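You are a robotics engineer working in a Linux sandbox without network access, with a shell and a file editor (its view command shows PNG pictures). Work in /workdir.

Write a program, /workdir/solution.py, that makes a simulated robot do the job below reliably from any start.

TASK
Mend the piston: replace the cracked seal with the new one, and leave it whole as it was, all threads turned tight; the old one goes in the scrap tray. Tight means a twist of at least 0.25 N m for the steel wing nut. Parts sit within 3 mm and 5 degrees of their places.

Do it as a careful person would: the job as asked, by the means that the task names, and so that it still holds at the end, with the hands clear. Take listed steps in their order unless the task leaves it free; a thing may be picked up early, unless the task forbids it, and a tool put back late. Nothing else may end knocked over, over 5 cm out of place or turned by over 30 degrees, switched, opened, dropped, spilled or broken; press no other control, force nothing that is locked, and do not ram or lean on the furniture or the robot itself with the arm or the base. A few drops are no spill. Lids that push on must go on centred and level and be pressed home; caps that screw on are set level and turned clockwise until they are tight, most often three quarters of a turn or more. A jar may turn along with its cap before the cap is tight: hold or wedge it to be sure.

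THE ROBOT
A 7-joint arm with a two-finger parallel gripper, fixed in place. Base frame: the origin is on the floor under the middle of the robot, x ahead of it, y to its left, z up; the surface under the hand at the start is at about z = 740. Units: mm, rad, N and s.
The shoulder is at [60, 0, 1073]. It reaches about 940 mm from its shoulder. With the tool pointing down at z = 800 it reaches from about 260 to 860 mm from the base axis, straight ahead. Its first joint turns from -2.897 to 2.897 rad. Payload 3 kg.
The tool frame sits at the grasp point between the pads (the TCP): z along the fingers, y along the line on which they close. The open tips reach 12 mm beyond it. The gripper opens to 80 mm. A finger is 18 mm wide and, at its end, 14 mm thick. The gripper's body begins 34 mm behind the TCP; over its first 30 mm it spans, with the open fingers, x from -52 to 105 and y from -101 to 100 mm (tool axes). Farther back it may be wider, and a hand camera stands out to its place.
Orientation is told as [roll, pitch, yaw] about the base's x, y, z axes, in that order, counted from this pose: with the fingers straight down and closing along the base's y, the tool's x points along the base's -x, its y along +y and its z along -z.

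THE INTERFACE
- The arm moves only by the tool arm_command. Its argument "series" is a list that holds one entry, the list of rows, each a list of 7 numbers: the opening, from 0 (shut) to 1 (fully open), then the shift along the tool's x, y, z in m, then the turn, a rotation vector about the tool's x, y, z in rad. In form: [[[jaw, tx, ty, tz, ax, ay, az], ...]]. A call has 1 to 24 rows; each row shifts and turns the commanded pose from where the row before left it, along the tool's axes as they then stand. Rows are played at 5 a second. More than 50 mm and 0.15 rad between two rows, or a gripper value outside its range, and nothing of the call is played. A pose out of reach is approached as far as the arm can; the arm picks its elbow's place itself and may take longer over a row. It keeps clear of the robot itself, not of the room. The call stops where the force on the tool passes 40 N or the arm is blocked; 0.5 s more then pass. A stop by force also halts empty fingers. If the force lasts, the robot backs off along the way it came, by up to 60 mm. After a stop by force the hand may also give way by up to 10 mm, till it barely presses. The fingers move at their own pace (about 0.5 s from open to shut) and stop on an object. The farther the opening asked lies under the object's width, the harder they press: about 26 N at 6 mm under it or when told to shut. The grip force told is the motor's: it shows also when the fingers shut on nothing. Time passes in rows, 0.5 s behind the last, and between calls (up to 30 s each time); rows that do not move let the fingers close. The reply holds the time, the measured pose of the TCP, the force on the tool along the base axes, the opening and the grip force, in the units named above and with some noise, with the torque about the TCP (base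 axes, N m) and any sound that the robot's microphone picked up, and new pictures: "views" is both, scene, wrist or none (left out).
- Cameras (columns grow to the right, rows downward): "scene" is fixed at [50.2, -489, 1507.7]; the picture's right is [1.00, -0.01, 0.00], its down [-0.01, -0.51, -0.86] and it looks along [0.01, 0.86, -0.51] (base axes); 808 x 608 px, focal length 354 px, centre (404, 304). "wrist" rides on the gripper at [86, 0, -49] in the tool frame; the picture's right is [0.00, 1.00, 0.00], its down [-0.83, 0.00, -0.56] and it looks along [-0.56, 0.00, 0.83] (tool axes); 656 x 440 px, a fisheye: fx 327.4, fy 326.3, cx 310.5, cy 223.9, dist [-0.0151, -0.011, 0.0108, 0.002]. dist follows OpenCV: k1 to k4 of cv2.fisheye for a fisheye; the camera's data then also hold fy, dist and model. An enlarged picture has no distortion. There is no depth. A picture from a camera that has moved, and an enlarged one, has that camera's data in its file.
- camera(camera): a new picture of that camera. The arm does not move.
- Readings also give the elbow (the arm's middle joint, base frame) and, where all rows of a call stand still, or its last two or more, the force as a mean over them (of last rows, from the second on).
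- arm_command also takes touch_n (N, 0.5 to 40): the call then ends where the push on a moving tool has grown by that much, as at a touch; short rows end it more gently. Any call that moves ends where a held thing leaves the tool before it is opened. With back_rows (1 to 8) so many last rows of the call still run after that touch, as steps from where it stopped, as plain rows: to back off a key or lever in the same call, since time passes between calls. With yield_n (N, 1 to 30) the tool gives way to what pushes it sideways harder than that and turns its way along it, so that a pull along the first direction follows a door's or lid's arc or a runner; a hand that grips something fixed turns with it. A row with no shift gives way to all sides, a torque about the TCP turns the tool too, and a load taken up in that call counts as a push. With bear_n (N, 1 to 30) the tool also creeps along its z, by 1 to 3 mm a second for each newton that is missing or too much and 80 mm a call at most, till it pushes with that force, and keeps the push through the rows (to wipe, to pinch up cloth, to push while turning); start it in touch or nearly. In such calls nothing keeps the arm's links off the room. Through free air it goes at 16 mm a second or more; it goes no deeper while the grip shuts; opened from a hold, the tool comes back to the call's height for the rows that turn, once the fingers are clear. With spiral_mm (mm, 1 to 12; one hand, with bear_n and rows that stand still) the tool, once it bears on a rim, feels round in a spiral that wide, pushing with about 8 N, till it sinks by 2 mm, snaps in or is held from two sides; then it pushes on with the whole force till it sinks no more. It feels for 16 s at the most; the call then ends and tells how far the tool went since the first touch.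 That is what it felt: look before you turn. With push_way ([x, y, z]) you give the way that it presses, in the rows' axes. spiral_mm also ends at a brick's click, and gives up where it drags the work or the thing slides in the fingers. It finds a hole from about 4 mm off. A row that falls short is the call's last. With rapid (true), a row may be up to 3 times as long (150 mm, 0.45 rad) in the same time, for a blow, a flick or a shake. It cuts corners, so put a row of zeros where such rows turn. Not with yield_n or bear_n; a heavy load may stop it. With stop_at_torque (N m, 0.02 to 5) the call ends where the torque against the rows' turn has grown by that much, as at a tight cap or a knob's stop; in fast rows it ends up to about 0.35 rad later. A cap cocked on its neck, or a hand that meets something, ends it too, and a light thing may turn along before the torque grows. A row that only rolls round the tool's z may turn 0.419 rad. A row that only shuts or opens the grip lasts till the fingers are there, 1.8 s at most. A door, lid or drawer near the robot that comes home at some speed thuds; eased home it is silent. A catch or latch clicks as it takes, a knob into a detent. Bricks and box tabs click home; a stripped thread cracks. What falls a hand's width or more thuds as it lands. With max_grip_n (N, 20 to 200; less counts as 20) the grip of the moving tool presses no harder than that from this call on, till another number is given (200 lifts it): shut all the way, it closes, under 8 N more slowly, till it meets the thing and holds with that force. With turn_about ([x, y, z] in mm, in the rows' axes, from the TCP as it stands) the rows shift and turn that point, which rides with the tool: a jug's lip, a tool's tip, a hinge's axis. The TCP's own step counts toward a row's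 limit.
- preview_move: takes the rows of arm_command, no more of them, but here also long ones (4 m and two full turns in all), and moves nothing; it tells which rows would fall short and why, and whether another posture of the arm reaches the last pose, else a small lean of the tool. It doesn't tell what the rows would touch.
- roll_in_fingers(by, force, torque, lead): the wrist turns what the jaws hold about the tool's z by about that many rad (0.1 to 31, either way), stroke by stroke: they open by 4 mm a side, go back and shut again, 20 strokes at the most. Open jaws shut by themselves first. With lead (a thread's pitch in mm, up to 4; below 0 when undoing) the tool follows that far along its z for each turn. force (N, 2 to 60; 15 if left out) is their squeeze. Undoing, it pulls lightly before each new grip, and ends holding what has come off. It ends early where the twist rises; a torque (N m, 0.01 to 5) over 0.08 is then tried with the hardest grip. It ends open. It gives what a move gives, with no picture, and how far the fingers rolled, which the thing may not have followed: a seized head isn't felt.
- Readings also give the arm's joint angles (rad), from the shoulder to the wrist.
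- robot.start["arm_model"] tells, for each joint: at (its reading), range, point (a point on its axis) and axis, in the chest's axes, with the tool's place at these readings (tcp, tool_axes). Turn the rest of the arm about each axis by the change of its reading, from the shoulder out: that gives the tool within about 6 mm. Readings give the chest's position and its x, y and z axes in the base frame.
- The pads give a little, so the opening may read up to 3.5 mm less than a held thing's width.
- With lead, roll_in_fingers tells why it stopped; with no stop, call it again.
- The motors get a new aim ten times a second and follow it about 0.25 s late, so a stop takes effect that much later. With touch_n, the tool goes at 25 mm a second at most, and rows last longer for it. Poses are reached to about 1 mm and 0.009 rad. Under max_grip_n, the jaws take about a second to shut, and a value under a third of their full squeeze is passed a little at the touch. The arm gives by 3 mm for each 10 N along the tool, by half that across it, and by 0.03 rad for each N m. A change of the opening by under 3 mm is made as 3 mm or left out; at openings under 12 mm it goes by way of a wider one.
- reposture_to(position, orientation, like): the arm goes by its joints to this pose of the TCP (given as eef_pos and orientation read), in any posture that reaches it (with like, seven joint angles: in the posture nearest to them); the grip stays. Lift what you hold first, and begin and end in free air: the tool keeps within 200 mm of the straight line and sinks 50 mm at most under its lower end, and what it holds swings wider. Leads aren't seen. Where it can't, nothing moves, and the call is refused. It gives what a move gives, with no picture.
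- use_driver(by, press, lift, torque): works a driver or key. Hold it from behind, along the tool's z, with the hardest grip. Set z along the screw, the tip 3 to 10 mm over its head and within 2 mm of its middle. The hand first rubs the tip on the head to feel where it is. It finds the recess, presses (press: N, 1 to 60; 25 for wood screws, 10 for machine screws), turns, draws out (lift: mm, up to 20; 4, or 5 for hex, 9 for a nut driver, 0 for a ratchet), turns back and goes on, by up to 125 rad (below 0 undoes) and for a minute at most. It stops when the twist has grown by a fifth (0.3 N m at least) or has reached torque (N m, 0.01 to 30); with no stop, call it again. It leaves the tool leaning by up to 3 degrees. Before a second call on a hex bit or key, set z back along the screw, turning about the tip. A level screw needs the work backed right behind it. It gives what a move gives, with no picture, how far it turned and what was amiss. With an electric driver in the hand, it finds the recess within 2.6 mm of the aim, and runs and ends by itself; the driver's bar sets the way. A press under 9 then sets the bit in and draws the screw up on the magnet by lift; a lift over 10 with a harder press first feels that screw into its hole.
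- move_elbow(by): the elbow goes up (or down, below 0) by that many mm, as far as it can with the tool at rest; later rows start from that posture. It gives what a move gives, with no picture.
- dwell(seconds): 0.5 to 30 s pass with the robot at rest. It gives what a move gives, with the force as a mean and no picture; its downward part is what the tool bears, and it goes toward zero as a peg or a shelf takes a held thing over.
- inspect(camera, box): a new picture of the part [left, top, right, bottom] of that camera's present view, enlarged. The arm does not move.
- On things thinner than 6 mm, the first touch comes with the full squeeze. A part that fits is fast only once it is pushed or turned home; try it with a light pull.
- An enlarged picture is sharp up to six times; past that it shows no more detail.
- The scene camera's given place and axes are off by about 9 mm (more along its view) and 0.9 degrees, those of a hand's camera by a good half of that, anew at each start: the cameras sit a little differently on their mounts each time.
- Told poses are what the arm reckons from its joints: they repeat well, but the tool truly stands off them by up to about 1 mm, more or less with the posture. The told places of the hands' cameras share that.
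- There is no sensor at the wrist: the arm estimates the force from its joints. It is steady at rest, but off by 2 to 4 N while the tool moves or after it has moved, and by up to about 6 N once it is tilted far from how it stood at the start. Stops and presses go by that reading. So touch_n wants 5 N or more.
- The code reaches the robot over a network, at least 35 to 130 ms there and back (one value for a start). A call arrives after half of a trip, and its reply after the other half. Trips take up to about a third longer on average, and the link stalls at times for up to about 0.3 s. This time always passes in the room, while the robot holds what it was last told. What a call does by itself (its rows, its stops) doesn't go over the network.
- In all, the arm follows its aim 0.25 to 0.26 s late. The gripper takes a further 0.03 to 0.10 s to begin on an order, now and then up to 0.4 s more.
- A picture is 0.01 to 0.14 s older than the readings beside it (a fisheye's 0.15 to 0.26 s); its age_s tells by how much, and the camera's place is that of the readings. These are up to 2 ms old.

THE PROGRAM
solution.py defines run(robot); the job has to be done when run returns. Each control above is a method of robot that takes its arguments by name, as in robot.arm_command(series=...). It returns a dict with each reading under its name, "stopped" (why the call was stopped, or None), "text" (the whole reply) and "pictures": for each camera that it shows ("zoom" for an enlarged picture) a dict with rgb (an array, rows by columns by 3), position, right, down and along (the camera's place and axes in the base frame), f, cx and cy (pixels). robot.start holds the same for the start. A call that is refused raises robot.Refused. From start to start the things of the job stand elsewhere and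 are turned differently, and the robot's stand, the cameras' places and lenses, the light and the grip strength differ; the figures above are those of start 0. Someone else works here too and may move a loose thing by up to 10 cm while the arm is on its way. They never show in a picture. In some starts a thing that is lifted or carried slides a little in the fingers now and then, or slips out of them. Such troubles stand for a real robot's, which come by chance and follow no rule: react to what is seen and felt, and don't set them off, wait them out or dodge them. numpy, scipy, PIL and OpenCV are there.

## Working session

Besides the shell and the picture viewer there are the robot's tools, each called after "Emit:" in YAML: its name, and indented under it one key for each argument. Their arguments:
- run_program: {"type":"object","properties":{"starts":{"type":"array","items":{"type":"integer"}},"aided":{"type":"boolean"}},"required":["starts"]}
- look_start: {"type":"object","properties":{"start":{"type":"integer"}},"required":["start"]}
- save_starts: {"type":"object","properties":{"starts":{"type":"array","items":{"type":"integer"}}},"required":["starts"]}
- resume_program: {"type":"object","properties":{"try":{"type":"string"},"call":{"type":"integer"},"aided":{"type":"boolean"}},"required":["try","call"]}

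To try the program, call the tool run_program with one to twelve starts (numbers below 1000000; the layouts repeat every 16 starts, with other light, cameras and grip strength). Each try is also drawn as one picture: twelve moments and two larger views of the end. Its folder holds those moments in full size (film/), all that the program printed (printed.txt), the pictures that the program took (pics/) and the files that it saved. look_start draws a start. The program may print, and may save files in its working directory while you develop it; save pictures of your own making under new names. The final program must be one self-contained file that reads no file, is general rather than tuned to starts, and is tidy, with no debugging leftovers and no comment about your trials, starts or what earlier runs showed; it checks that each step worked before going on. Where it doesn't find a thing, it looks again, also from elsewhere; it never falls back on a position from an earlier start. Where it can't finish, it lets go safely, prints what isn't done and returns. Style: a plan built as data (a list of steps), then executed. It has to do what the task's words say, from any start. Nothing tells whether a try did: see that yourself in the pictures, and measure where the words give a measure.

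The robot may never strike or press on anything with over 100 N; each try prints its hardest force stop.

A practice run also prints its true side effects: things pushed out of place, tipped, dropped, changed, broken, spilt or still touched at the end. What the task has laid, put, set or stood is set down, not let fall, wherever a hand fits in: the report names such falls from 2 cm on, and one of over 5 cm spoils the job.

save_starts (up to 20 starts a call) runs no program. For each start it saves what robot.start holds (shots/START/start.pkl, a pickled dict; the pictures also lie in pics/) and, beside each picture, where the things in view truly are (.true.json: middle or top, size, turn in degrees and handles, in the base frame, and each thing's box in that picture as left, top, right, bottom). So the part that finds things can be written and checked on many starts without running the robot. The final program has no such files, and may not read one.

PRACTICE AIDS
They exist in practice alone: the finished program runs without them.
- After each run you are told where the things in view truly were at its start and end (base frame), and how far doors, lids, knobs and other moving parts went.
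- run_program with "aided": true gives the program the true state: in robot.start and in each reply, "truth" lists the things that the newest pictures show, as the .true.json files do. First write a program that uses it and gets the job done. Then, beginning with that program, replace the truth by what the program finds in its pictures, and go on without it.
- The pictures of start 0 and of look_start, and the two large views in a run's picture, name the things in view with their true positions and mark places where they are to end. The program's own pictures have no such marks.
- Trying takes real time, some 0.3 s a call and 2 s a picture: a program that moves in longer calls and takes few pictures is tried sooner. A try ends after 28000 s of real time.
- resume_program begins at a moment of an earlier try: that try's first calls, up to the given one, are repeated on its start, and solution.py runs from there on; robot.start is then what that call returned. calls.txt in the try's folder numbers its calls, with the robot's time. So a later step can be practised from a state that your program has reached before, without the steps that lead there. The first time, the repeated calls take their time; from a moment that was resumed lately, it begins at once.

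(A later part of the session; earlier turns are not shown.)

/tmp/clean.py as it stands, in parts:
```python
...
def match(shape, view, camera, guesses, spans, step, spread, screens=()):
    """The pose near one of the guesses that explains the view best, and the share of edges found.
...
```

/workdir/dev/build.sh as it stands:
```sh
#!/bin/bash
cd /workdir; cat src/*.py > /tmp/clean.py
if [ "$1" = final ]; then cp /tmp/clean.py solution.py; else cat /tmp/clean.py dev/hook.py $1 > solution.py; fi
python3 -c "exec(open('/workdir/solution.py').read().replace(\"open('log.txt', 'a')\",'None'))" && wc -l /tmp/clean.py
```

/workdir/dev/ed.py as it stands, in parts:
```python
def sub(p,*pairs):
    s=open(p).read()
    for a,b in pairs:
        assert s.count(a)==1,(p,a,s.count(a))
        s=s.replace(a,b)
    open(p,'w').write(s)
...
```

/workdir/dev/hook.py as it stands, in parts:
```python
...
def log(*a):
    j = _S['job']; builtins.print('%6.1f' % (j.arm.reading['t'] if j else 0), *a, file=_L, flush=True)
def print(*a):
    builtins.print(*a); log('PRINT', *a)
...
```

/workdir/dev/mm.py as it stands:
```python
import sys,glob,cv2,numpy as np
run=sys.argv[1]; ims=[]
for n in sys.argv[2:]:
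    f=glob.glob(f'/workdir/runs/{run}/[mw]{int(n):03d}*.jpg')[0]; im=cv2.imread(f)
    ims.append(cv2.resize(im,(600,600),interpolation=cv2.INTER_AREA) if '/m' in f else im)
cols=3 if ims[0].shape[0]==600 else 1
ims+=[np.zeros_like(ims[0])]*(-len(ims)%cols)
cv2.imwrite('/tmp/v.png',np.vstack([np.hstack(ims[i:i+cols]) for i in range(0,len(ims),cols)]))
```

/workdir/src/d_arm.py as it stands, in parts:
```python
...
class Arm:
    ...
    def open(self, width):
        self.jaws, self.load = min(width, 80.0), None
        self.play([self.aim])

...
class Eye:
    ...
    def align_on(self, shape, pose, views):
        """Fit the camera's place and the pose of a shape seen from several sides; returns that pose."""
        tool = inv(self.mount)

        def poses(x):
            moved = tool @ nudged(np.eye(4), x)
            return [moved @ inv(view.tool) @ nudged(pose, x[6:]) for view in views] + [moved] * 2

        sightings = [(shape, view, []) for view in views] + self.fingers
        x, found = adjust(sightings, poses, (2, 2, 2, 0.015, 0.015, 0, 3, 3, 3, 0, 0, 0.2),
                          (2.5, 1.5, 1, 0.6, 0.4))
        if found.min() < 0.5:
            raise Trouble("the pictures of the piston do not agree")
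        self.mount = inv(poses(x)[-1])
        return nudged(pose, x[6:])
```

Emit:
run_program:
  starts: [1004,1005,1008,1000]
  aided: true

```text
start 1004: the program ran to its end; ended at 916 s after 583 calls; force stops 0; side effects: none; picture: runs/037_start1004/film.png
truly, at the start (base frame, mm): backing plate middle [658.0, 304.0, 813.0], turned -45.0 degrees; new seal middle [811.0, 248.0, 749.0], turned -21.0 degrees; brass follower middle [658.0, 304.0, 835.0], turned -45.0 degrees; steel wing nut middle [658.0, 304.0, 864.0], turned -45.0 degrees; cracked seal middle [658.0, 304.0, 825.0], turned -45.0 degrees; scrap tray top [634.0, 185.0, 744.0], turned -106.0 degrees; scrap tray middle [634.0, 185.0, 754.0], turned -106.0 degrees
truly, at the end (base frame, mm): backing plate middle [658.0, 304.0, 813.0], turned -45.0 degrees; new seal middle [658.0, 304.0, 825.0], turned -28.0 degrees; brass follower middle [657.0, 304.0, 835.0], turned -40.0 degrees; steel wing nut middle [658.0, 304.0, 864.0], turned 132.0 degrees; cracked seal middle [634.0, 186.0, 753.0], turned -129.0 degrees; scrap tray top [634.0, 185.0, 744.0], turned -106.0 degrees; scrap tray middle [634.0, 185.0, 754.0], turned -106.0 degrees
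askew (-0.3, 0.5)
The piston has its new seal, and the cracked one is in the scrap tray.

start 1005: the program ran to its end; ended at 998 s after 673 calls; force stops 0; side effects: none; picture: runs/037_start1005/film.png
truly, at the start (base frame, mm): backing plate middle [780.0, -200.0, 813.0], turned -90.0 degrees; new seal middle [849.0, -250.0, 749.0], turned -27.0 degrees; brass follower middle [780.0, -200.0, 835.0], turned -90.0 degrees; steel wing nut middle [780.0, -200.0, 864.0], turned -90.0 degrees; cracked seal middle [780.0, -200.0, 825.0], turned -90.0 degrees; scrap tray top [790.0, 50.0, 744.0], turned -90.0 degrees
truly, at the end (base frame, mm): backing plate middle [780.0, -201.0, 813.0], turned -89.0 degrees; new seal middle [780.0, -201.0, 825.0], turned 150.0 degrees; brass follower middle [779.0, -200.0, 835.0], turned -82.0 degrees; steel wing nut middle [780.0, -200.0, 864.0], turned -89.0 degrees; cracked seal middle [790.0, 50.0, 753.0], turned -41.0 degrees; scrap tray top [790.0, 50.0, 744.0], turned -90.0 degrees; scrap tray middle [790.0, 50.0, 754.0], turned -90.0 degrees
askew (-0.3, 0.5)
Trouble: the new seal is nowhere to be seen.
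Trouble: the new seal slipped out of the fingers.
Trouble: the new seal did not come down where it should.
The piston has its new seal, and the cracked one is in the scrap tray.

start 1008: the program ran to its end; ended at 882 s after 601 calls; force stops 0; side effects: none; picture: runs/037_start1008/film.png
truly, at the start (base frame, mm): backing plate middle [622.0, 481.0, 813.0], turned -45.0 degrees; new seal middle [717.0, 374.0, 749.0], turned 32.0 degrees; brass follower middle [622.0, 481.0, 835.0], turned -45.0 degrees; steel wing nut middle [622.0, 481.0, 864.0], turned -45.0 degrees; cracked seal middle [622.0, 481.0, 825.0], turned -45.0 degrees; scrap tray top [453.0, 665.0, 744.0], turned -45.0 degrees
truly, at the end (base frame, mm): backing plate middle [622.0, 482.0, 813.0], turned -45.0 degrees; new seal middle [623.0, 481.0, 825.0], turned 73.0 degrees; brass follower middle [622.0, 481.0, 835.0], turned -44.0 degrees; steel wing nut middle [622.0, 481.0, 864.0], turned 128.0 degrees; cracked seal middle [453.0, 664.0, 753.0], turned -11.0 degrees; scrap tray top [453.0, 665.0, 744.0], turned -45.0 degrees
askew (0.5, -0.3)
The piston has its new seal, and the cracked one is in the scrap tray.

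start 1000: the program ran to its end; ended at 893 s after 578 calls; force stops 0; side effects: none; picture: runs/037_start1000/film.png
truly, at the start (base frame, mm): backing plate middle [728.0, 375.0, 813.0], turned -45.0 degrees; new seal middle [635.0, 181.0, 749.0], turned 139.0 degrees; brass follower middle [728.0, 375.0, 835.0], turned -45.0 degrees; steel wing nut middle [728.0, 375.0, 864.0], turned -45.0 degrees; cracked seal middle [728.0, 375.0, 825.0], turned -45.0 degrees; scrap tray top [559.0, 559.0, 744.0], turned -45.0 degrees
truly, at the end (base frame, mm): backing plate middle [728.0, 375.0, 813.0], turned -45.0 degrees; new seal middle [728.0, 376.0, 825.0], turned 151.0 degrees; brass follower middle [727.0, 375.0, 835.0], turned 7.0 degrees; steel wing nut middle [728.0, 375.0, 864.0], turned -46.0 degrees; cracked seal middle [560.0, 559.0, 753.0], turned 4.0 degrees; scrap tray top [559.0, 559.0, 744.0], turned -45.0 degrees; scrap tray middle [559.0, 559.0, 754.0], turned -45.0 degrees
askew (0.5, -0.3)
Trouble: the follower slipped out of the fingers.
Trouble: the follower did not go down the rod.
The piston has its new seal, and the cracked one is in the scrap tray.
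```

```bash
cd /workdir; n=$(grep -n "did not go down" runs/037_start1000/log.txt | head -1 | cut -d: -f1); sed -n "$((n-36)),$((n+12))p" runs/037_start1000/log.txt | cut -c1-170; echo ------; n=$(grep -n "did not come down" runs/037_start1005/log.txt | head -1 | cut -d: -f1); sed -n "$((n-34)),$((n+3))p" runs/037_start1005/log.txt | cut -c1-170
```

```text
 477.8       #308 9  [384.2, 445.8, 918.7] [-0.005, 0.002, 1.431] F [1.7, 0.4, -0.2] Tz -0.06 o 78.1 
 481.3   match 049_follower [383.34 443.61 739.34] yaw -1.4 tilt 0.0 share 0.91 moved [-0.94 -0.08 -1.28] cpu 0.6
 481.3   roomiest [383.34 443.61 768.34] [ 0.94  0.   -0.    0.  ] room 22.0
 481.3   roomiest [383.34 443.61 768.34] [ 0.94  0.   -0.    0.  ] room 22.0
 481.3       #311 1  [384.4, 445.8, 918.5] [-0.002, 0.004, 1.431] F [0.5, -0.8, -0.9] Tz -0.06 o 46.0 
 484.4       #312 4  [383.3, 445.2, 918.9] [-0.002, -0.002, 0.936] F [-0.7, -1.1, 0.7] Tz 0.1 o 46.0 
 485.9       #313 5  [383.4, 445.3, 807.7] [-0.002, 0.0, 0.937] F [0.2, 0.7, 1.1] Tz 0.15 o 46.0 
 488.6   match 050_follower [384.14 443.94 740.3 ] yaw -6.7 tilt 0.0 share 0.94 moved [0.8  0.32 0.97] cpu 0.4
 488.6 grasp follower  
 488.6       #316 1  [384.4, 445.1, 807.7] [-0.002, -0.002, 0.937] F [-0.7, -0.4, 0.4] Tz 0.08 o 46.0 
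 490.0       #317 3  [384.7, 445.9, 797.7] [-0.002, -0.002, 0.939] F [0.1, -0.7, 1.3] Tz 0.21 o 46.0 
 491.2       #318 1  [384.2, 442.9, 810.0] [-0.002, -0.002, 0.937] F [-0.3, -2.2, -0.4] Tz -0.06 o 46.0 
 492.0       #319 3  [384.1, 444.3, 800.9] [-0.002, -0.002, 0.939] F [0.0, -0.7, 2.3] Tz 0.02 o 46.0 
 493.4       #320 12 {'touch_n': 8} [384.1, 443.3, 768.2] [-0.002, -0.002, 0.937] F [-0.1, -1.2, 1.2] Tz 0.06 o 46.0 
 496.4       TRUE brass follower [384.0, 444.0, 755.0] 31.0 0
 496.4       #321 2  [384.1, 443.3, 768.1] [-0.002, -0.002, 0.937] F [-0.7, -0.5, 0.9] Tz 0.06 o 22.1 
 497.6       TRUE brass follower [384.0, 444.0, 908.0] 31.0 0
 497.6       #322 7  [383.7, 443.7, 920.4] [-0.002, 0.0, 0.939] F [-1.0, -1.1, -2.0] Tz -0.08 o 22.1 
 499.6       TRUE brass follower [384.0, 445.0, 908.0] 31.0 0
 500.7   match 051_follower [-0.57  0.03 27.62] yaw -119.6 tilt 179.6 share 0.95 moved [15.52  0.03  4.95] cpu 0.6
 500.7   check_grip [-0.57  0.03 27.62] axis [  -5.77   -4.22 -999.97]
 500.7   roomiest [726.95 374.07 932.23] [ 0.51 -0.   -0.01  0.  ] room 22.0
 500.7       TRUE brass follower [728.0, 374.0, 919.0] 7.0 0
 500.7       #325 14  [727.2, 373.7, 932.1] [-0.005, -0.007, 0.512] F [-2.1, -1.3, -2.1] Tz 0.17 o 22.1 
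 504.9       TRUE brass follower [727.0, 375.0, 895.0] 7.0 0
 504.9       #326 1  [726.7, 374.3, 908.3] [-0.007, -0.007, 0.511] F [-1.6, 0.9, -1.0] Tz 0.06 o 22.1 
 505.6       TRUE brass follower [728.0, 375.0, 885.0] 7.0 0
 505.6       #327 3  [727.5, 374.2, 898.1] [-0.005, -0.007, 0.512] F [-0.3, -2.4, -1.3] Tz 0.09 o 22.1 
 506.8       TRUE brass follower [726.0, 375.0, 894.0] 7.0 0
 506.8       #328 1  [726.2, 374.2, 907.4] [-0.005, -0.005, 0.511] F [-1.6, 0.2, -2.3] Tz 0.04 o 22.1 
 507.6       TRUE brass follower [727.0, 375.0, 885.0] 7.0 0
 507.6       #329 3  [726.6, 374.2, 898.2] [-0.005, -0.007, 0.511] F [-0.9, 0.5, -0.6] Tz 0.07 o 22.1 
 509.9   match 052_follower [-0.52  0.01 27.57] yaw -119.6 tilt 179.6 share 0.91 moved [15.55 -0.03  5.1 ] cpu 0.4
 509.9   check_grip [-0.52  0.01 27.57] axis [  -5.06   -4.3  -999.98]
 509.9       TRUE brass follower [727.0, 375.0, 850.0] 7.0 0
 509.9       #332 21 {'touch_n': 6.0} [727.2, 373.9, 863.2] [-0.002, 0.0, 0.511] F [0.1, -0.7, -3.7] Tz -0.01 o 22.1 ['stopped in row 14: the force on the tool changed by
 513.9 PRINT Trouble: the follower did not go down the rod.
 513.9 recover 
 513.9       TRUE brass follower [727.0, 375.0, 907.0] 7.0 0
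 513.9       #333 3  [726.5, 374.0, 920.2] [0.0, 0.0, 0.511] F [-1.0, -1.1, -3.0] Tz 0.1 o 22.1 
 515.1       TRUE brass follower [692.0, 355.0, 927.0] 35.0 1
 515.1       #334 4  [692.1, 354.3, 940.4] [0.007, 0.003, 1.007] F [-0.6, 0.8, -1.8] Tz 0.13 o 22.1 
 516.5 seated follower
 516.5 put_on follower
 516.5       TRUE brass follower [692.0, 355.0, 928.0] 35.0 1
 517.6   match 053_follower [-0.61  0.05 27.64] yaw -120.2 tilt 179.6 share 0.94 moved [15.38  0.05  5.17] cpu 0.6
 517.6   check_grip [-0.61  0.05 27.64] axis [  -4.21   -4.59 -999.98]
 517.6   roomiest [726.96 374.06 932.25] [ 0.51 -0.   -0.01  0.  ] room 22.0
 517.6       TRUE brass follower [727.0, 375.0, 920.0] 7.0 1
------
 508.7   roomiest [ 835.32 -271.49  759.72] [-0.34 -0.08 -0.23  0.  ] room 0.0
 508.7   roomiest [ 835.32 -271.49  759.72] [-0.34 -0.08 -0.23  0.  ] room 0.0
 508.7   roomiest [ 820.67 -292.97  760.72] [ 2.54 -0.1  -0.15  0.  ] room 14.9
 508.7       #328 1  [763.2, -271.8, 920.7] [0.0, -0.004, 0.129] F [-0.5, -0.5, -0.2] Tz 0.06 o 25.0 
 510.7       #329 19  [820.5, -292.7, 920.1] [0.004, 0.185, 2.547] F [-0.3, 0.7, -0.7] Tz 0.08 o 25.0 
 515.1       #330 5  [820.8, -293.5, 802.8] [0.002, 0.185, 2.541] F [-0.4, 0.7, 0.6] Tz 0.01 o 25.0 
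 517.9   match 063_cup [ 835.61 -271.57  740.37] yaw 1.1 tilt 0.0 share 0.92 moved [ 0.29 -0.07 -0.35] cpu 0.4
 517.9 grasp new seal  
 517.9       #333 1  [821.6, -293.0, 802.7] [0.002, 0.185, 2.541] F [-0.3, 0.1, -0.7] Tz 0.07 o 25.0 
 519.2       #334 3  [821.4, -292.8, 792.7] [0.002, 0.185, 2.541] F [0.0, 0.8, 0.9] Tz 0.16 o 25.0 
 520.3       #335 12 {'touch_n': 8} [819.8, -292.9, 760.2] [-0.004, 0.176, 2.541] F [1.3, 0.5, 1.5] Tz 0.24 o 25.0 
 523.3       TRUE new seal [835.0, -272.0, 750.0] -38.0 1
 523.3       #336 2  [820.1, -293.2, 761.0] [-0.002, 0.178, 2.541] F [1.6, -0.2, 0.1] Tz 0.3 o 4.6 
 524.4       TRUE new seal [835.0, -273.0, 909.0] -38.0 1
 524.4       #337 7  [820.1, -293.5, 920.0] [-0.002, 0.176, 2.539] F [0.2, -0.1, -1.2] Tz 0.04 o 4.6 
 527.5   match 064_cup [ -2.99 -26.    20.22] yaw -34.3 tilt 170.1 share 0.88 moved [11.11 -0.    5.09] cpu 0.6
 527.5   check_grip [ -2.99 -26.    20.22] axis [ 171.65   11.42 -985.09]
 527.5   match 065_cup [ -3.   -26.01  20.23] yaw -35.1 tilt 170.1 share 0.88 moved [10.89 -0.01  5.23] cpu 0.7
 527.5   check_grip [ -3.   -26.01  20.23] axis [ 171.55   11.57 -985.11]
 527.5   free_spot [588.    -4.   740.52]
 527.5       TRUE new seal [600.0, -27.0, 931.0] -155.0 10
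 527.5       #341 16  [586.4, -5.2, 942.0] [0.004, 0.0, 0.496] F [0.9, -0.1, -0.8] Tz 0.07 o 4.6 
 534.0   wide 66 [586.6  -5.4 942. ]
 534.0 bring_over 
 534.0   roomiest [588.74  21.77 761.27] [-0.01  0.01  0.17 -0.  ] room 22.0
 534.0       TRUE new seal [587.0, -5.0, 911.0] 177.0 0
 534.0       #344 5  [588.1, 20.7, 922.2] [0.012, 0.171, 0.003] F [-1.2, 0.9, -0.4] Tz 0.03 o 4.6 
 535.9       TRUE new seal [587.0, -4.0, 792.0] 176.0 0
 535.9       #345 5  [587.6, 21.8, 803.1] [0.012, 0.171, -0.005] F [-1.2, 1.3, -0.5] Tz 0.14 o 4.6 
 538.6   match 067_cup [ -2.95 -26.    20.18] yaw -36.1 tilt 170.1 share 0.91 moved [10.95  0.01  5.18] cpu 0.7
 538.6   check_grip [ -2.95 -26.    20.18] axis [ 171.43   10.53 -985.14]
 538.6 set_down   
 538.6       TRUE new seal [585.0, -3.0, 752.0] 164.0 5
 538.6       #348 15 {'touch_n': 6.0} [587.7, 21.8, 767.0] [0.012, 0.171, -0.007] F [-1.5, 0.2, 1.2] Tz 0.16 o 3.4 ['stopped in row 12: the force on the tool changed by a
 542.3 PRINT Trouble: the new seal did not come down where it should.
 542.3 recover 
 542.3       TRUE new seal [585.0, -4.0, 904.0] 164.0 6
 542.3       #349 7  [586.8, 20.7, 920.0] [0.014, 0.173, -0.005] F [0.2, 0.9, -1.3] Tz 0.02 o 3.4 
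```

```bash
cd /workdir; n=$(grep -n "nowhere" runs/037_start1005/log.txt | head -1 | cut -d: -f1); head -$((n+10)) runs/037_start1005/log.txt | grep -A200 "STEP locate new" | grep -v "#\|TRUE" | cut -c1-130 | (head -14; echo ...; tail -9)
```

```text
  33.9 === STEP locate new seal
  33.9   wide 9 [ 397.  -266.9 1090.9]
  33.9   spots orange [[839.0, -256.0]]
  33.9   roomiest [ 781.8  -237.14  920.52] [-0.62  0.   -0.    0.  ] room 22.0
  38.5   match 010_cup [ 848.55 -249.77  740.44] yaw 0.0 tilt 0.0 share 0.51 moved [ 9.75  6.09 -0.08] cpu 0.7
  38.5   match 011_cup [ 844.95 -217.7   773.11] yaw -59.0 tilt 113.2 share 0.24 moved [ 6.15 35.35 25.7 ] cpu 5.6
  49.1   wide 12 [ 487.3   56.3 1090.8]
  49.1   spots orange []
  52.5   wide 13 [ 396.7 -266.2 1090.5]
  52.5   spots orange [[841.0, -256.0]]
  55.0   wide 14 [ 335.  -216.4 1091.2]
  55.0   spots orange [[841.0, -260.0]]
  58.4   wide 15 [ 407.9   46.5 1091. ]
  58.4   spots orange []
...
```

```bash
cd /workdir; dev/build.sh; cp -r src /tmp/src_038
```

```text
1526 /tmp/clean.py
```

Emit:
run_program:
  starts: [2000,2001,2002,2003,2004,2005,2006,2007,2008,2009,2010,2011]

```text
start 2000: the program ran to its end; ended at 610 s after 429 calls; force stops 0; side effects: none; picture: runs/038_start2000/film.png
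truly, at the start (base frame, mm): backing plate middle [622.0, 481.0, 813.0], turned -45.0 degrees; new seal middle [717.0, 375.0, 749.0], turned 32.0 degrees; brass follower middle [622.0, 481.0, 835.0], turned -45.0 degrees; steel wing nut middle [622.0, 481.0, 864.0], turned -45.0 degrees; cracked seal middle [622.0, 481.0, 825.0], turned -45.0 degrees; scrap tray top [452.0, 665.0, 744.0], turned -45.0 degrees
truly, at the end (base frame, mm): backing plate middle [622.0, 482.0, 813.0], turned -45.0 degrees; new seal middle [622.0, 481.0, 825.0], turned 73.0 degrees; brass follower middle [623.0, 481.0, 835.0], turned -45.0 degrees; steel wing nut middle [622.0, 481.0, 864.0], turned -45.0 degrees; cracked seal middle [451.0, 664.0, 753.0], turned -11.0 degrees; scrap tray top [452.0, 665.0, 744.0], turned -45.0 degrees
The piston has its new seal, and the cracked one is in the scrap tray.

start 2001: the program ran to its end; ended at 590 s after 429 calls; force stops 0; side effects: none; picture: runs/038_start2001/film.png
truly, at the start (base frame, mm): backing plate middle [622.0, 410.0, 813.0], turned -45.0 degrees; new seal middle [523.0, 312.0, 749.0], turned -25.0 degrees; brass follower middle [622.0, 410.0, 835.0], turned -45.0 degrees; steel wing nut middle [622.0, 410.0, 864.0], turned -45.0 degrees; cracked seal middle [622.0, 410.0, 825.0], turned -45.0 degrees; scrap tray top [453.0, 594.0, 744.0], turned -45.0 degrees
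truly, at the end (base frame, mm): backing plate middle [623.0, 410.0, 813.0], turned -45.0 degrees; new seal middle [622.0, 410.0, 825.0], turned -23.0 degrees; brass follower middle [623.0, 409.0, 835.0], turned -32.0 degrees; steel wing nut middle [622.0, 410.0, 864.0], turned -48.0 degrees; cracked seal middle [453.0, 593.0, 753.0], turned -63.0 degrees; scrap tray top [453.0, 594.0, 744.0], turned -45.0 degrees
Trouble: the follower slipped out of the fingers.
The piston has its new seal, and the cracked one is in the scrap tray.

start 2002: the program ran to its end; ended at 603 s after 422 calls; force stops 0; side effects: none; picture: runs/038_start2002/film.png
truly, at the start (base frame, mm): backing plate middle [693.0, 269.0, 813.0], turned -45.0 degrees; new seal middle [650.0, 134.0, 749.0], turned -143.0 degrees; brass follower middle [693.0, 269.0, 835.0], turned -45.0 degrees; steel wing nut middle [693.0, 269.0, 864.0], turned -45.0 degrees; cracked seal middle [693.0, 269.0, 825.0], turned -45.0 degrees; scrap tray top [523.0, 453.0, 744.0], turned -45.0 degrees; scrap tray middle [523.0, 453.0, 754.0], turned -45.0 degrees
truly, at the end (base frame, mm): backing plate middle [693.0, 269.0, 813.0], turned -45.0 degrees; new seal middle [693.0, 268.0, 825.0], turned -148.0 degrees; brass follower middle [692.0, 269.0, 835.0], turned -45.0 degrees; steel wing nut middle [693.0, 269.0, 864.0], turned -51.0 degrees; cracked seal middle [524.0, 452.0, 753.0], turned 6.0 degrees; scrap tray top [523.0, 453.0, 744.0], turned -45.0 degrees; scrap tray middle [523.0, 453.0, 754.0], turned -45.0 degrees
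The piston has its new seal, and the cracked one is in the scrap tray.

start 2003: the program ran to its end; ended at 670 s after 459 calls; force stops 0; side effects: none; picture: runs/038_start2003/film.png
truly, at the start (base frame, mm): backing plate middle [693.0, 340.0, 813.0], turned -45.0 degrees; new seal middle [567.0, 188.0, 749.0], turned -68.0 degrees; brass follower middle [693.0, 340.0, 835.0], turned -45.0 degrees; steel wing nut middle [693.0, 340.0, 864.0], turned -45.0 degrees; cracked seal middle [693.0, 340.0, 825.0], turned -45.0 degrees; scrap tray top [523.0, 523.0, 744.0], turned -45.0 degrees
truly, at the end (base frame, mm): backing plate middle [693.0, 340.0, 813.0], turned -45.0 degrees; new seal middle [693.0, 340.0, 825.0], turned -59.0 degrees; brass follower middle [693.0, 339.0, 835.0], turned -40.0 degrees; steel wing nut middle [693.0, 340.0, 864.0], turned -46.0 degrees; cracked seal middle [523.0, 525.0, 753.0], turned 5.0 degrees; scrap tray top [523.0, 523.0, 744.0], turned -45.0 degrees; scrap tray middle [523.0, 523.0, 754.0], turned -45.0 degrees
Trouble: the follower slipped out of the fingers.
Trouble: the follower slipped out of the fingers.
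Trouble: the new seal is no longer where it was.
Trouble: the follower slipped out of the fingers.
The piston has its new seal, and the cracked one is in the scrap tray.

start 2004: the program ran to its end; ended at 584 s after 408 calls; force stops 0; side effects: none; picture: runs/038_start2004/film.png
truly, at the start (base frame, mm): backing plate middle [658.0, 446.0, 813.0], turned -45.0 degrees; new seal middle [759.0, 231.0, 749.0], turned -145.0 degrees; brass follower middle [658.0, 446.0, 835.0], turned -45.0 degrees; steel wing nut middle [658.0, 446.0, 864.0], turned -45.0 degrees; cracked seal middle [658.0, 446.0, 825.0], turned -45.0 degrees; scrap tray top [488.0, 629.0, 744.0], turned -45.0 degrees
truly, at the end (base frame, mm): backing plate middle [657.0, 446.0, 813.0], turned -45.0 degrees; new seal middle [657.0, 446.0, 825.0], turned -127.0 degrees; brass follower middle [657.0, 446.0, 835.0], turned -45.0 degrees; steel wing nut middle [658.0, 446.0, 864.0], turned -43.0 degrees; cracked seal middle [486.0, 631.0, 753.0], turned -71.0 degrees; scrap tray top [488.0, 629.0, 744.0], turned -45.0 degrees
The piston has its new seal, and the cracked one is in the scrap tray.

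start 2005: the program ran to its end; ended at 616 s after 453 calls; force stops 0; side effects: none; picture: runs/038_start2005/film.png
truly, at the start (base frame, mm): backing plate middle [587.0, 375.0, 813.0], turned -45.0 degrees; new seal middle [548.0, 178.0, 749.0], turned -125.0 degrees; brass follower middle [587.0, 375.0, 835.0], turned -45.0 degrees; steel wing nut middle [587.0, 375.0, 864.0], turned -45.0 degrees; cracked seal middle [587.0, 375.0, 825.0], turned -45.0 degrees; scrap tray top [417.0, 559.0, 744.0], turned -45.0 degrees; scrap tray middle [417.0, 559.0, 754.0], turned -45.0 degrees
truly, at the end (base frame, mm): backing plate middle [587.0, 375.0, 813.0], turned -45.0 degrees; new seal middle [586.0, 376.0, 825.0], turned -95.0 degrees; brass follower middle [587.0, 375.0, 835.0], turned -32.0 degrees; steel wing nut middle [587.0, 375.0, 864.0], turned 143.0 degrees; cracked seal middle [417.0, 558.0, 753.0], turned -68.0 degrees; scrap tray top [417.0, 559.0, 744.0], turned -45.0 degrees
Trouble: the follower slipped out of the fingers.
The piston has its new seal, and the cracked one is in the scrap tray.

start 2006: the program ran to its end; ended at 579 s after 397 calls; force stops 0; side effects: none; picture: runs/038_start2006/film.png
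truly, at the start (base frame, mm): backing plate middle [693.0, 269.0, 813.0], turned -45.0 degrees; new seal middle [846.0, 130.0, 749.0], turned -4.0 degrees; brass follower middle [693.0, 269.0, 835.0], turned -45.0 degrees; steel wing nut middle [693.0, 269.0, 864.0], turned -45.0 degrees; cracked seal middle [693.0, 269.0, 825.0], turned -45.0 degrees; scrap tray top [523.0, 453.0, 744.0], turned -45.0 degrees
truly, at the end (base frame, mm): backing plate middle [693.0, 268.0, 813.0], turned -45.0 degrees; new seal middle [693.0, 269.0, 825.0], turned 9.0 degrees; brass follower middle [693.0, 269.0, 835.0], turned -45.0 degrees; steel wing nut middle [693.0, 269.0, 864.0], turned -48.0 degrees; cracked seal middle [524.0, 453.0, 753.0], turned -54.0 degrees; scrap tray top [523.0, 453.0, 744.0], turned -45.0 degrees; scrap tray middle [523.0, 453.0, 754.0], turned -45.0 degrees
The piston has its new seal, and the cracked one is in the scrap tray.

start 2007: the program ran to its end; ended at 608 s after 430 calls; force stops 0; side effects: none; picture: runs/038_start2007/film.png
truly, at the start (base frame, mm): backing plate middle [658.0, 375.0, 813.0], turned -45.0 degrees; new seal middle [623.0, 171.0, 749.0], turned -108.0 degrees; brass follower middle [658.0, 375.0, 835.0], turned -45.0 degrees; steel wing nut middle [658.0, 375.0, 864.0], turned -45.0 degrees; cracked seal middle [658.0, 375.0, 825.0], turned -45.0 degrees; scrap tray top [488.0, 559.0, 744.0], turned -45.0 degrees; scrap tray middle [488.0, 559.0, 754.0], turned -45.0 degrees
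truly, at the end (base frame, mm): backing plate middle [658.0, 375.0, 813.0], turned -45.0 degrees; new seal middle [659.0, 375.0, 825.0], turned -92.0 degrees; brass follower middle [657.0, 374.0, 835.0], turned -8.0 degrees; steel wing nut middle [658.0, 375.0, 864.0], turned -53.0 degrees; cracked seal middle [489.0, 558.0, 753.0], turned 6.0 degrees; scrap tray top [488.0, 559.0, 744.0], turned -45.0 degrees
Trouble: the follower slipped out of the fingers.
The piston has its new seal, and the cracked one is in the scrap tray.

start 2008: the program ran to its end; ended at 624 s after 429 calls; force stops 0; side effects: none; picture: runs/038_start2008/film.png
truly, at the start (base frame, mm): backing plate middle [728.0, 375.0, 813.0], turned -45.0 degrees; new seal middle [635.0, 181.0, 749.0], turned 139.0 degrees; brass follower middle [728.0, 375.0, 835.0], turned -45.0 degrees; steel wing nut middle [728.0, 375.0, 864.0], turned -45.0 degrees; cracked seal middle [728.0, 375.0, 825.0], turned -45.0 degrees; scrap tray top [559.0, 559.0, 744.0], turned -45.0 degrees; scrap tray middle [559.0, 559.0, 754.0], turned -45.0 degrees
truly, at the end (base frame, mm): backing plate middle [728.0, 375.0, 813.0], turned -45.0 degrees; new seal middle [728.0, 375.0, 825.0], turned 151.0 degrees; brass follower middle [728.0, 375.0, 835.0], turned -39.0 degrees; steel wing nut middle [728.0, 375.0, 864.0], turned 130.0 degrees; cracked seal middle [559.0, 559.0, 753.0], turned 4.0 degrees; scrap tray top [559.0, 559.0, 744.0], turned -45.0 degrees; scrap tray middle [559.0, 559.0, 754.0], turned -45.0 degrees
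The piston has its new seal, and the cracked one is in the scrap tray.

start 2009: the program ran to its end; ended at 611 s after 435 calls; force stops 0; side effects: none; picture: runs/038_start2009/film.png
truly, at the start (base frame, mm): backing plate middle [693.0, 410.0, 813.0], turned -45.0 degrees; new seal middle [765.0, 201.0, 749.0], turned -17.0 degrees; brass follower middle [693.0, 410.0, 835.0], turned -45.0 degrees; steel wing nut middle [693.0, 410.0, 864.0], turned -45.0 degrees; cracked seal middle [693.0, 410.0, 825.0], turned -45.0 degrees; scrap tray top [523.0, 594.0, 744.0], turned -45.0 degrees
truly, at the end (base frame, mm): backing plate middle [693.0, 410.0, 813.0], turned -45.0 degrees; new seal middle [694.0, 410.0, 825.0], turned 0.0 degrees; brass follower middle [692.0, 410.0, 835.0], turned -34.0 degrees; steel wing nut middle [693.0, 410.0, 864.0], turned -48.0 degrees; cracked seal middle [523.0, 594.0, 753.0], turned 4.0 degrees; scrap tray top [523.0, 594.0, 744.0], turned -45.0 degrees
Trouble: the wing nut slipped out of the fingers.
The piston has its new seal, and the cracked one is in the scrap tray.

start 2010: the program ran to its end; ended at 613 s after 433 calls; force stops 0; side effects: none; picture: runs/038_start2010/film.png
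truly, at the start (base frame, mm): backing plate middle [658.0, 304.0, 813.0], turned -45.0 degrees; new seal middle [597.0, 223.0, 749.0], turned 56.0 degrees; brass follower middle [658.0, 304.0, 835.0], turned -45.0 degrees; steel wing nut middle [658.0, 304.0, 864.0], turned -45.0 degrees; cracked seal middle [658.0, 304.0, 825.0], turned -45.0 degrees; scrap tray top [488.0, 488.0, 744.0], turned -45.0 degrees
truly, at the end (base frame, mm): backing plate middle [658.0, 304.0, 813.0], turned -45.0 degrees; new seal middle [658.0, 304.0, 825.0], turned 61.0 degrees; brass follower middle [657.0, 304.0, 835.0], turned -41.0 degrees; steel wing nut middle [658.0, 304.0, 864.0], turned -50.0 degrees; cracked seal middle [489.0, 490.0, 753.0], turned 6.0 degrees; scrap tray top [488.0, 488.0, 744.0], turned -45.0 degrees; scrap tray middle [488.0, 488.0, 754.0], turned -45.0 degrees
The piston has its new seal, and the cracked one is in the scrap tray.

start 2011: the program ran to its end; ended at 591 s after 399 calls; force stops 0; side effects: none; picture: runs/038_start2011/film.png
truly, at the start (base frame, mm): backing plate middle [680.0, -100.0, 813.0], turned -90.0 degrees; new seal middle [491.0, -164.0, 749.0], turned 74.0 degrees; brass follower middle [680.0, -100.0, 835.0], turned -90.0 degrees; steel wing nut middle [680.0, -100.0, 864.0], turned -90.0 degrees; cracked seal middle [680.0, -100.0, 825.0], turned -90.0 degrees; scrap tray top [690.0, 150.0, 744.0], turned -90.0 degrees
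truly, at the end (base frame, mm): backing plate middle [680.0, -100.0, 813.0], turned -90.0 degrees; new seal middle [680.0, -100.0, 825.0], turned 86.0 degrees; brass follower middle [680.0, -100.0, 835.0], turned -90.0 degrees; steel wing nut middle [680.0, -100.0, 864.0], turned -91.0 degrees; cracked seal middle [689.0, 151.0, 753.0], turned -112.0 degrees; scrap tray top [690.0, 150.0, 744.0], turned -90.0 degrees
The piston has its new seal, and the cracked one is in the scrap tray.
```

```bash
cd /workdir; cat > dev/t32.py <<'EOF'
import glob, re, sys, numpy as np, collections
D = collections.defaultdict(list)
for f in sorted(sum((glob.glob(f'runs/{p}_*/log.txt') for p in sys.argv[1:]), [])):
    L = [l for l in open(f) if not re.match(r' *[\d.]+ +(#|TRUE)', l)]
    step = ctx = ''; k = 0
    for i, l in enumerate(L):
        w = l.split()
        if '=== STEP' in l: step = ctx = w[3]; k = 0
        elif w[1] in ('pick_up', 'take_off', 'set_down', 'unscrew', 'put_on', 'seated', 'bring_over', 'recover'): ctx = w[1]
        elif w[1] == 'adjust':
            fd = [float(x) for x in re.findall(r'\[(.*?)\]', l)[1].split()]
            D['adjust%d' % len(fd)].append((min(fd), f[5:-8]))
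        elif w[1] == 'match':
            sh = float(re.search(r'share ([\d.]+)', l).group(1)); kind = w[2][4:]
            c = 'grip' if 'check_grip' in L[i + 1] else ctx
            if kind == 'piston': c = 'first' if k == 0 else 'gauge'; k += 1
            D[kind + ':' + c].append((sh, f[5:-8] + '/' + w[2][:3]))
for k, v in sorted(D.items()):
    s = np.array([a for a, _ in v]); hi = sorted(x for x in v if x[0] > 0.42)
    print('%-22s n=%4d med %.2f  <=.42: %3d  lowest above: %s' % (k, len(s), np.median(s), (s <= .42).sum(), ' '.join('%.2f(%s)' % (a, b.replace('_start', ':')) for a, b in hi[:3])))
EOF
python3 dev/t32.py 034 035 036 038
```

```text
adjust2                n=  56 med 0.93  <=.42:   7  lowest above: 0.43(036:1004) 0.43(036:1004) 0.43(036:1004)
adjust5                n=  43 med 0.77  <=.42:   0  lowest above: 0.56(035:1002) 0.57(036:1007) 0.60(038:2002)
cup:grip               n= 193 med 0.85  <=.42:   0  lowest above: 0.74(038:2008/037) 0.76(038:2008/039) 0.77(035:315/037)
cup:inspect_tray       n=  43 med 0.90  <=.42:   0  lowest above: 0.85(038:2008/073) 0.86(035:1000/072) 0.86(035:1003/086)
cup:locate             n=  43 med 0.92  <=.42:   0  lowest above: 0.74(036:1005/010) 0.83(035:317/010) 0.88(036:1007/010)
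cup:pick_up            n= 116 med 0.92  <=.42:   5  lowest above: 0.51(038:2003/049) 0.71(036:1015/039) 0.85(035:1000/043)
cup:recover            n=   2 med 0.84  <=.42:   0  lowest above: 0.83(035:317/036) 0.85(035:1001/037)
cup:seated             n=  43 med 0.90  <=.42:   0  lowest above: 0.82(038:2008/046) 0.86(035:1002/045) 0.88(034:306/051)
cup:set_down           n=  46 med 0.89  <=.42:   0  lowest above: 0.82(036:1011/040) 0.84(034:311/041) 0.84(036:1008/041)
cup:take_off           n=  45 med 0.86  <=.42:   0  lowest above: 0.80(036:1005/047) 0.80(038:2008/036) 0.82(038:2006/036)
follower:grip          n= 186 med 0.91  <=.42:   0  lowest above: 0.85(036:1015/053) 0.86(036:1005/043) 0.86(036:1010/050)
follower:pick_up       n= 127 med 0.88  <=.42:  18  lowest above: 0.81(034:311/047) 0.82(035:1002/046) 0.82(036:1011/046)
follower:seated        n=  43 med 0.90  <=.42:   0  lowest above: 0.85(038:2001/054) 0.85(038:2009/052) 0.86(034:305/055)
follower:set_down      n=  43 med 0.95  <=.42:   0  lowest above: 0.90(036:1011/034) 0.91(034:306/040) 0.91(036:1005/046)
follower:take_off      n=  43 med 0.94  <=.42:   0  lowest above: 0.84(035:317/030) 0.89(035:1000/031) 0.89(038:2001/030)
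nut:grip               n= 192 med 0.85  <=.42:   0  lowest above: 0.73(036:1011/026) 0.74(036:1011/059) 0.74(036:1011/060)
nut:inspect_piston     n=  86 med 0.60  <=.42:  40  lowest above: 0.43(034:304/078) 0.43(035:313/073) 0.44(034:311/070)
nut:pick_up            n= 134 med 0.73  <=.42:  19  lowest above: 0.45(034:305/027) 0.58(036:1010/052) 0.63(038:2006/052)
nut:seated             n=  43 med 0.89  <=.42:   0  lowest above: 0.77(036:1011/062) 0.81(036:1005/073) 0.82(036:1006/057)
nut:set_down           n=  43 med 0.85  <=.42:   0  lowest above: 0.77(035:1001/030) 0.79(036:1011/029) 0.80(036:1015/030)
nut:tighten            n= 563 med 0.88  <=.42:   2  lowest above: 0.72(035:315/077) 0.74(035:316/086) 0.74(035:316/087)
nut:unscrew            n= 571 med 0.89  <=.42:   1  lowest above: 0.75(036:1009/013) 0.76(034:305/013) 0.77(035:1000/013)
piston:first           n=  43 med 0.78  <=.42:   1  lowest above: 0.73(035:312/003) 0.73(036:1013/003) 0.73(038:2008/003)
piston:gauge           n= 130 med 0.81  <=.42:   0  lowest above: 0.76(034:306/007) 0.77(035:1003/005) 0.78(034:305/004)
tray:bring_over        n=  43 med 0.70  <=.42:   0  lowest above: 0.59(038:2007/043) 0.61(035:317/041) 0.62(038:2002/040)
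tray:inspect_tray      n=  43 med 0.91  <=.42:   0  lowest above: 0.57(036:1011/079) 0.72(036:1006/074) 0.75(038:2000/074)
tray:locate            n=  43 med 0.89  <=.42:   0  lowest above: 0.66(035:317/012) 0.71(038:2000/013) 0.73(036:1006/013)
tray:pick_up           n=   1 med 0.87  <=.42:   0  lowest above: 0.87(036:1015/041)
tray:take_off          n=  42 med 0.90  <=.42:   0  lowest above: 0.75(036:1006/038) 0.76(034:306/043) 0.76(038:2000/038)
```

```bash
cd /workdir; for r in 035_start1002 036_start1007 038_start2002; do echo $r; grep -v "#" runs/$r/log.txt | grep -m7 "piston \[\|adjust\|align_on " | cut -c1-150; done; grep -h "adjust" runs/03[4568]_*/log.txt | awk 'NF>16' | grep -o "\[[^[]*$" | tr -d '[]' | awk '{m=$1; if($2<m)m=$2; if($3<m)m=$3; print m}' | sort -n | tr '\n' ' '; echo; grep -A3 -B2 "049_cup" runs/038_start2003/log.txt | cut -c1-150; python3 dev/mm.py 038_start2003 49
```

```text
035_start1002
   5.1   adjust [-0.44 -0.01  0.02  0.01  0.    0.  ] [0.96 0.96]
   5.1   match 003_piston [656.65 304.99 815.55] yaw 135.9 tilt 0.0 share 0.79 moved [11.32  1.74 -0.45] cpu 2.5
  12.0   match 004_piston [656.47 305.06 815.96] yaw 136.3 tilt 0.0 share 0.84 moved [-0.17  0.07  0.41] cpu 1.3
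  17.5   match 005_piston [656.94 304.99 815.91] yaw 135.0 tilt 0.0 share 0.80 moved [ 0.46 -0.07 -0.04] cpu 0.4
  24.3   match 006_piston [657.01 305.34 815.69] yaw 135.1 tilt 0.0 share 0.81 moved [ 0.07  0.35 -0.22] cpu 0.5
  24.3   adjust [-0.18 -0.07  0.08 -0.    0.    0.    0.1   0.04  0.09  0.    0.    0.  ] [0.56 0.78 0.77 0.96 0.95]
  24.3   align_on [ 83.72   1.02 -50.22  -9.69  -2.94  -1.8 ] [656.91 305.17 815.94] yaw 135.2 tilt 0.0
036_start1007
   5.5   adjust [-0.25 -0.18  0.02 -0.01 -0.   -0.  ] [0.95 0.98]
   5.5   match 003_piston [691.81 341.31 815.28] yaw 135.3 tilt 0.0 share 0.74 moved [10.58  2.67 -0.72] cpu 2.5
  11.7   match 004_piston [692.7  340.11 815.62] yaw 136.1 tilt 0.0 share 0.80 moved [ 0.89 -1.2   0.34] cpu 1.3
  17.0   match 005_piston [693.08 339.44 815.52] yaw 135.4 tilt 0.0 share 0.80 moved [ 0.38 -0.67 -0.1 ] cpu 0.5
  23.6   match 006_piston [692.89 339.96 815.71] yaw 135.1 tilt 0.0 share 0.81 moved [-0.19  0.52  0.19] cpu 0.5
  23.6   adjust [-0.19 -0.08  0.07 -0.    0.    0.   -0.03 -0.01  0.22  0.    0.    0.01] [0.57 0.73 0.77 0.96 0.96]
  23.6   align_on [ 91.04   3.39 -56.26   9.7    3.27   0.54] [692.86 339.82 815.84] yaw 135.4 tilt 0.0
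038_start2002
   4.3   adjust [ 0.54 -0.36 -0.02  0.   -0.   -0.  ] [0.99 0.98]
   4.3   match 003_piston [691.57 268.94 815.13] yaw 135.4 tilt 0.0 share 0.79 moved [12.3   0.27 -0.87] cpu 2.4
  14.8   match 004_piston [692.28 269.06 815.48] yaw 136.1 tilt 0.0 share 0.80 moved [0.71 0.12 0.36] cpu 1.4
  20.3   match 005_piston [692.28 268.95 815.71] yaw 134.8 tilt 0.0 share 0.84 moved [ 0.   -0.11  0.22] cpu 0.5
  27.1   match 006_piston [692.73 268.66 815.62] yaw 134.9 tilt 0.0 share 0.83 moved [ 0.45 -0.29 -0.09] cpu 0.5
  27.1   adjust [-0.07 -0.07  0.02 -0.    0.    0.    0.04  0.    0.05  0.    0.    0.  ] [0.6  0.82 0.79 0.99 0.99]
  27.1   align_on [ 86.51   1.56 -50.38  -2.    -0.52   4.95] [692.47 268.89 815.65] yaw 135.1 tilt 0.0
0.56 0.57 0.6 0.64 0.65 0.69 0.72 0.73 0.73 0.73 0.74 0.75 0.75 0.75 0.76 0.77 0.77 0.77 0.77 0.77 0.77 0.77 0.78 0.78 0.78 0.78 0.78 0.78 0.78 0.79 0.79 0.79 0.79 0.79 0.79 0.8 0.8 0.8 0.8 0.8 0.8 0.82 0.82 
 343.3   roomiest [566.95 188.57 920.29] [ 0.36  0.   -0.    0.  ] room 22.0
 344.4   match 048_cup [532.72 172.75 742.06] yaw -0.0 tilt 0.0 share 0.07 moved [-34.23 -15.82   1.78] cpu 0.7
 344.4   match 049_cup [557.8  154.36 765.9 ] yaw 135.2 tilt 71.0 share 0.51 moved [ -9.14 -37.02  18.73] cpu 5.2
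 344.4   wide 50 [566.2 188.4 919.1]
 344.4   spots orange [[535.0, 117.0], [710.0, 30.0]]
 344.4   roomiest [535.3  116.72 920.29] [ 0.24  0.   -0.    0.  ] room 22.0
```

```bash
cd /workdir; python3 - <<'EOF'
import sys; sys.path.insert(0,'dev')
from ed import *
sub('src/d_arm.py', ("        if found.min() < 0.5:\n", "        if found.min() < 0.4:\n"))
EOF
dev/build.sh
```

```text
1526 /tmp/clean.py
```

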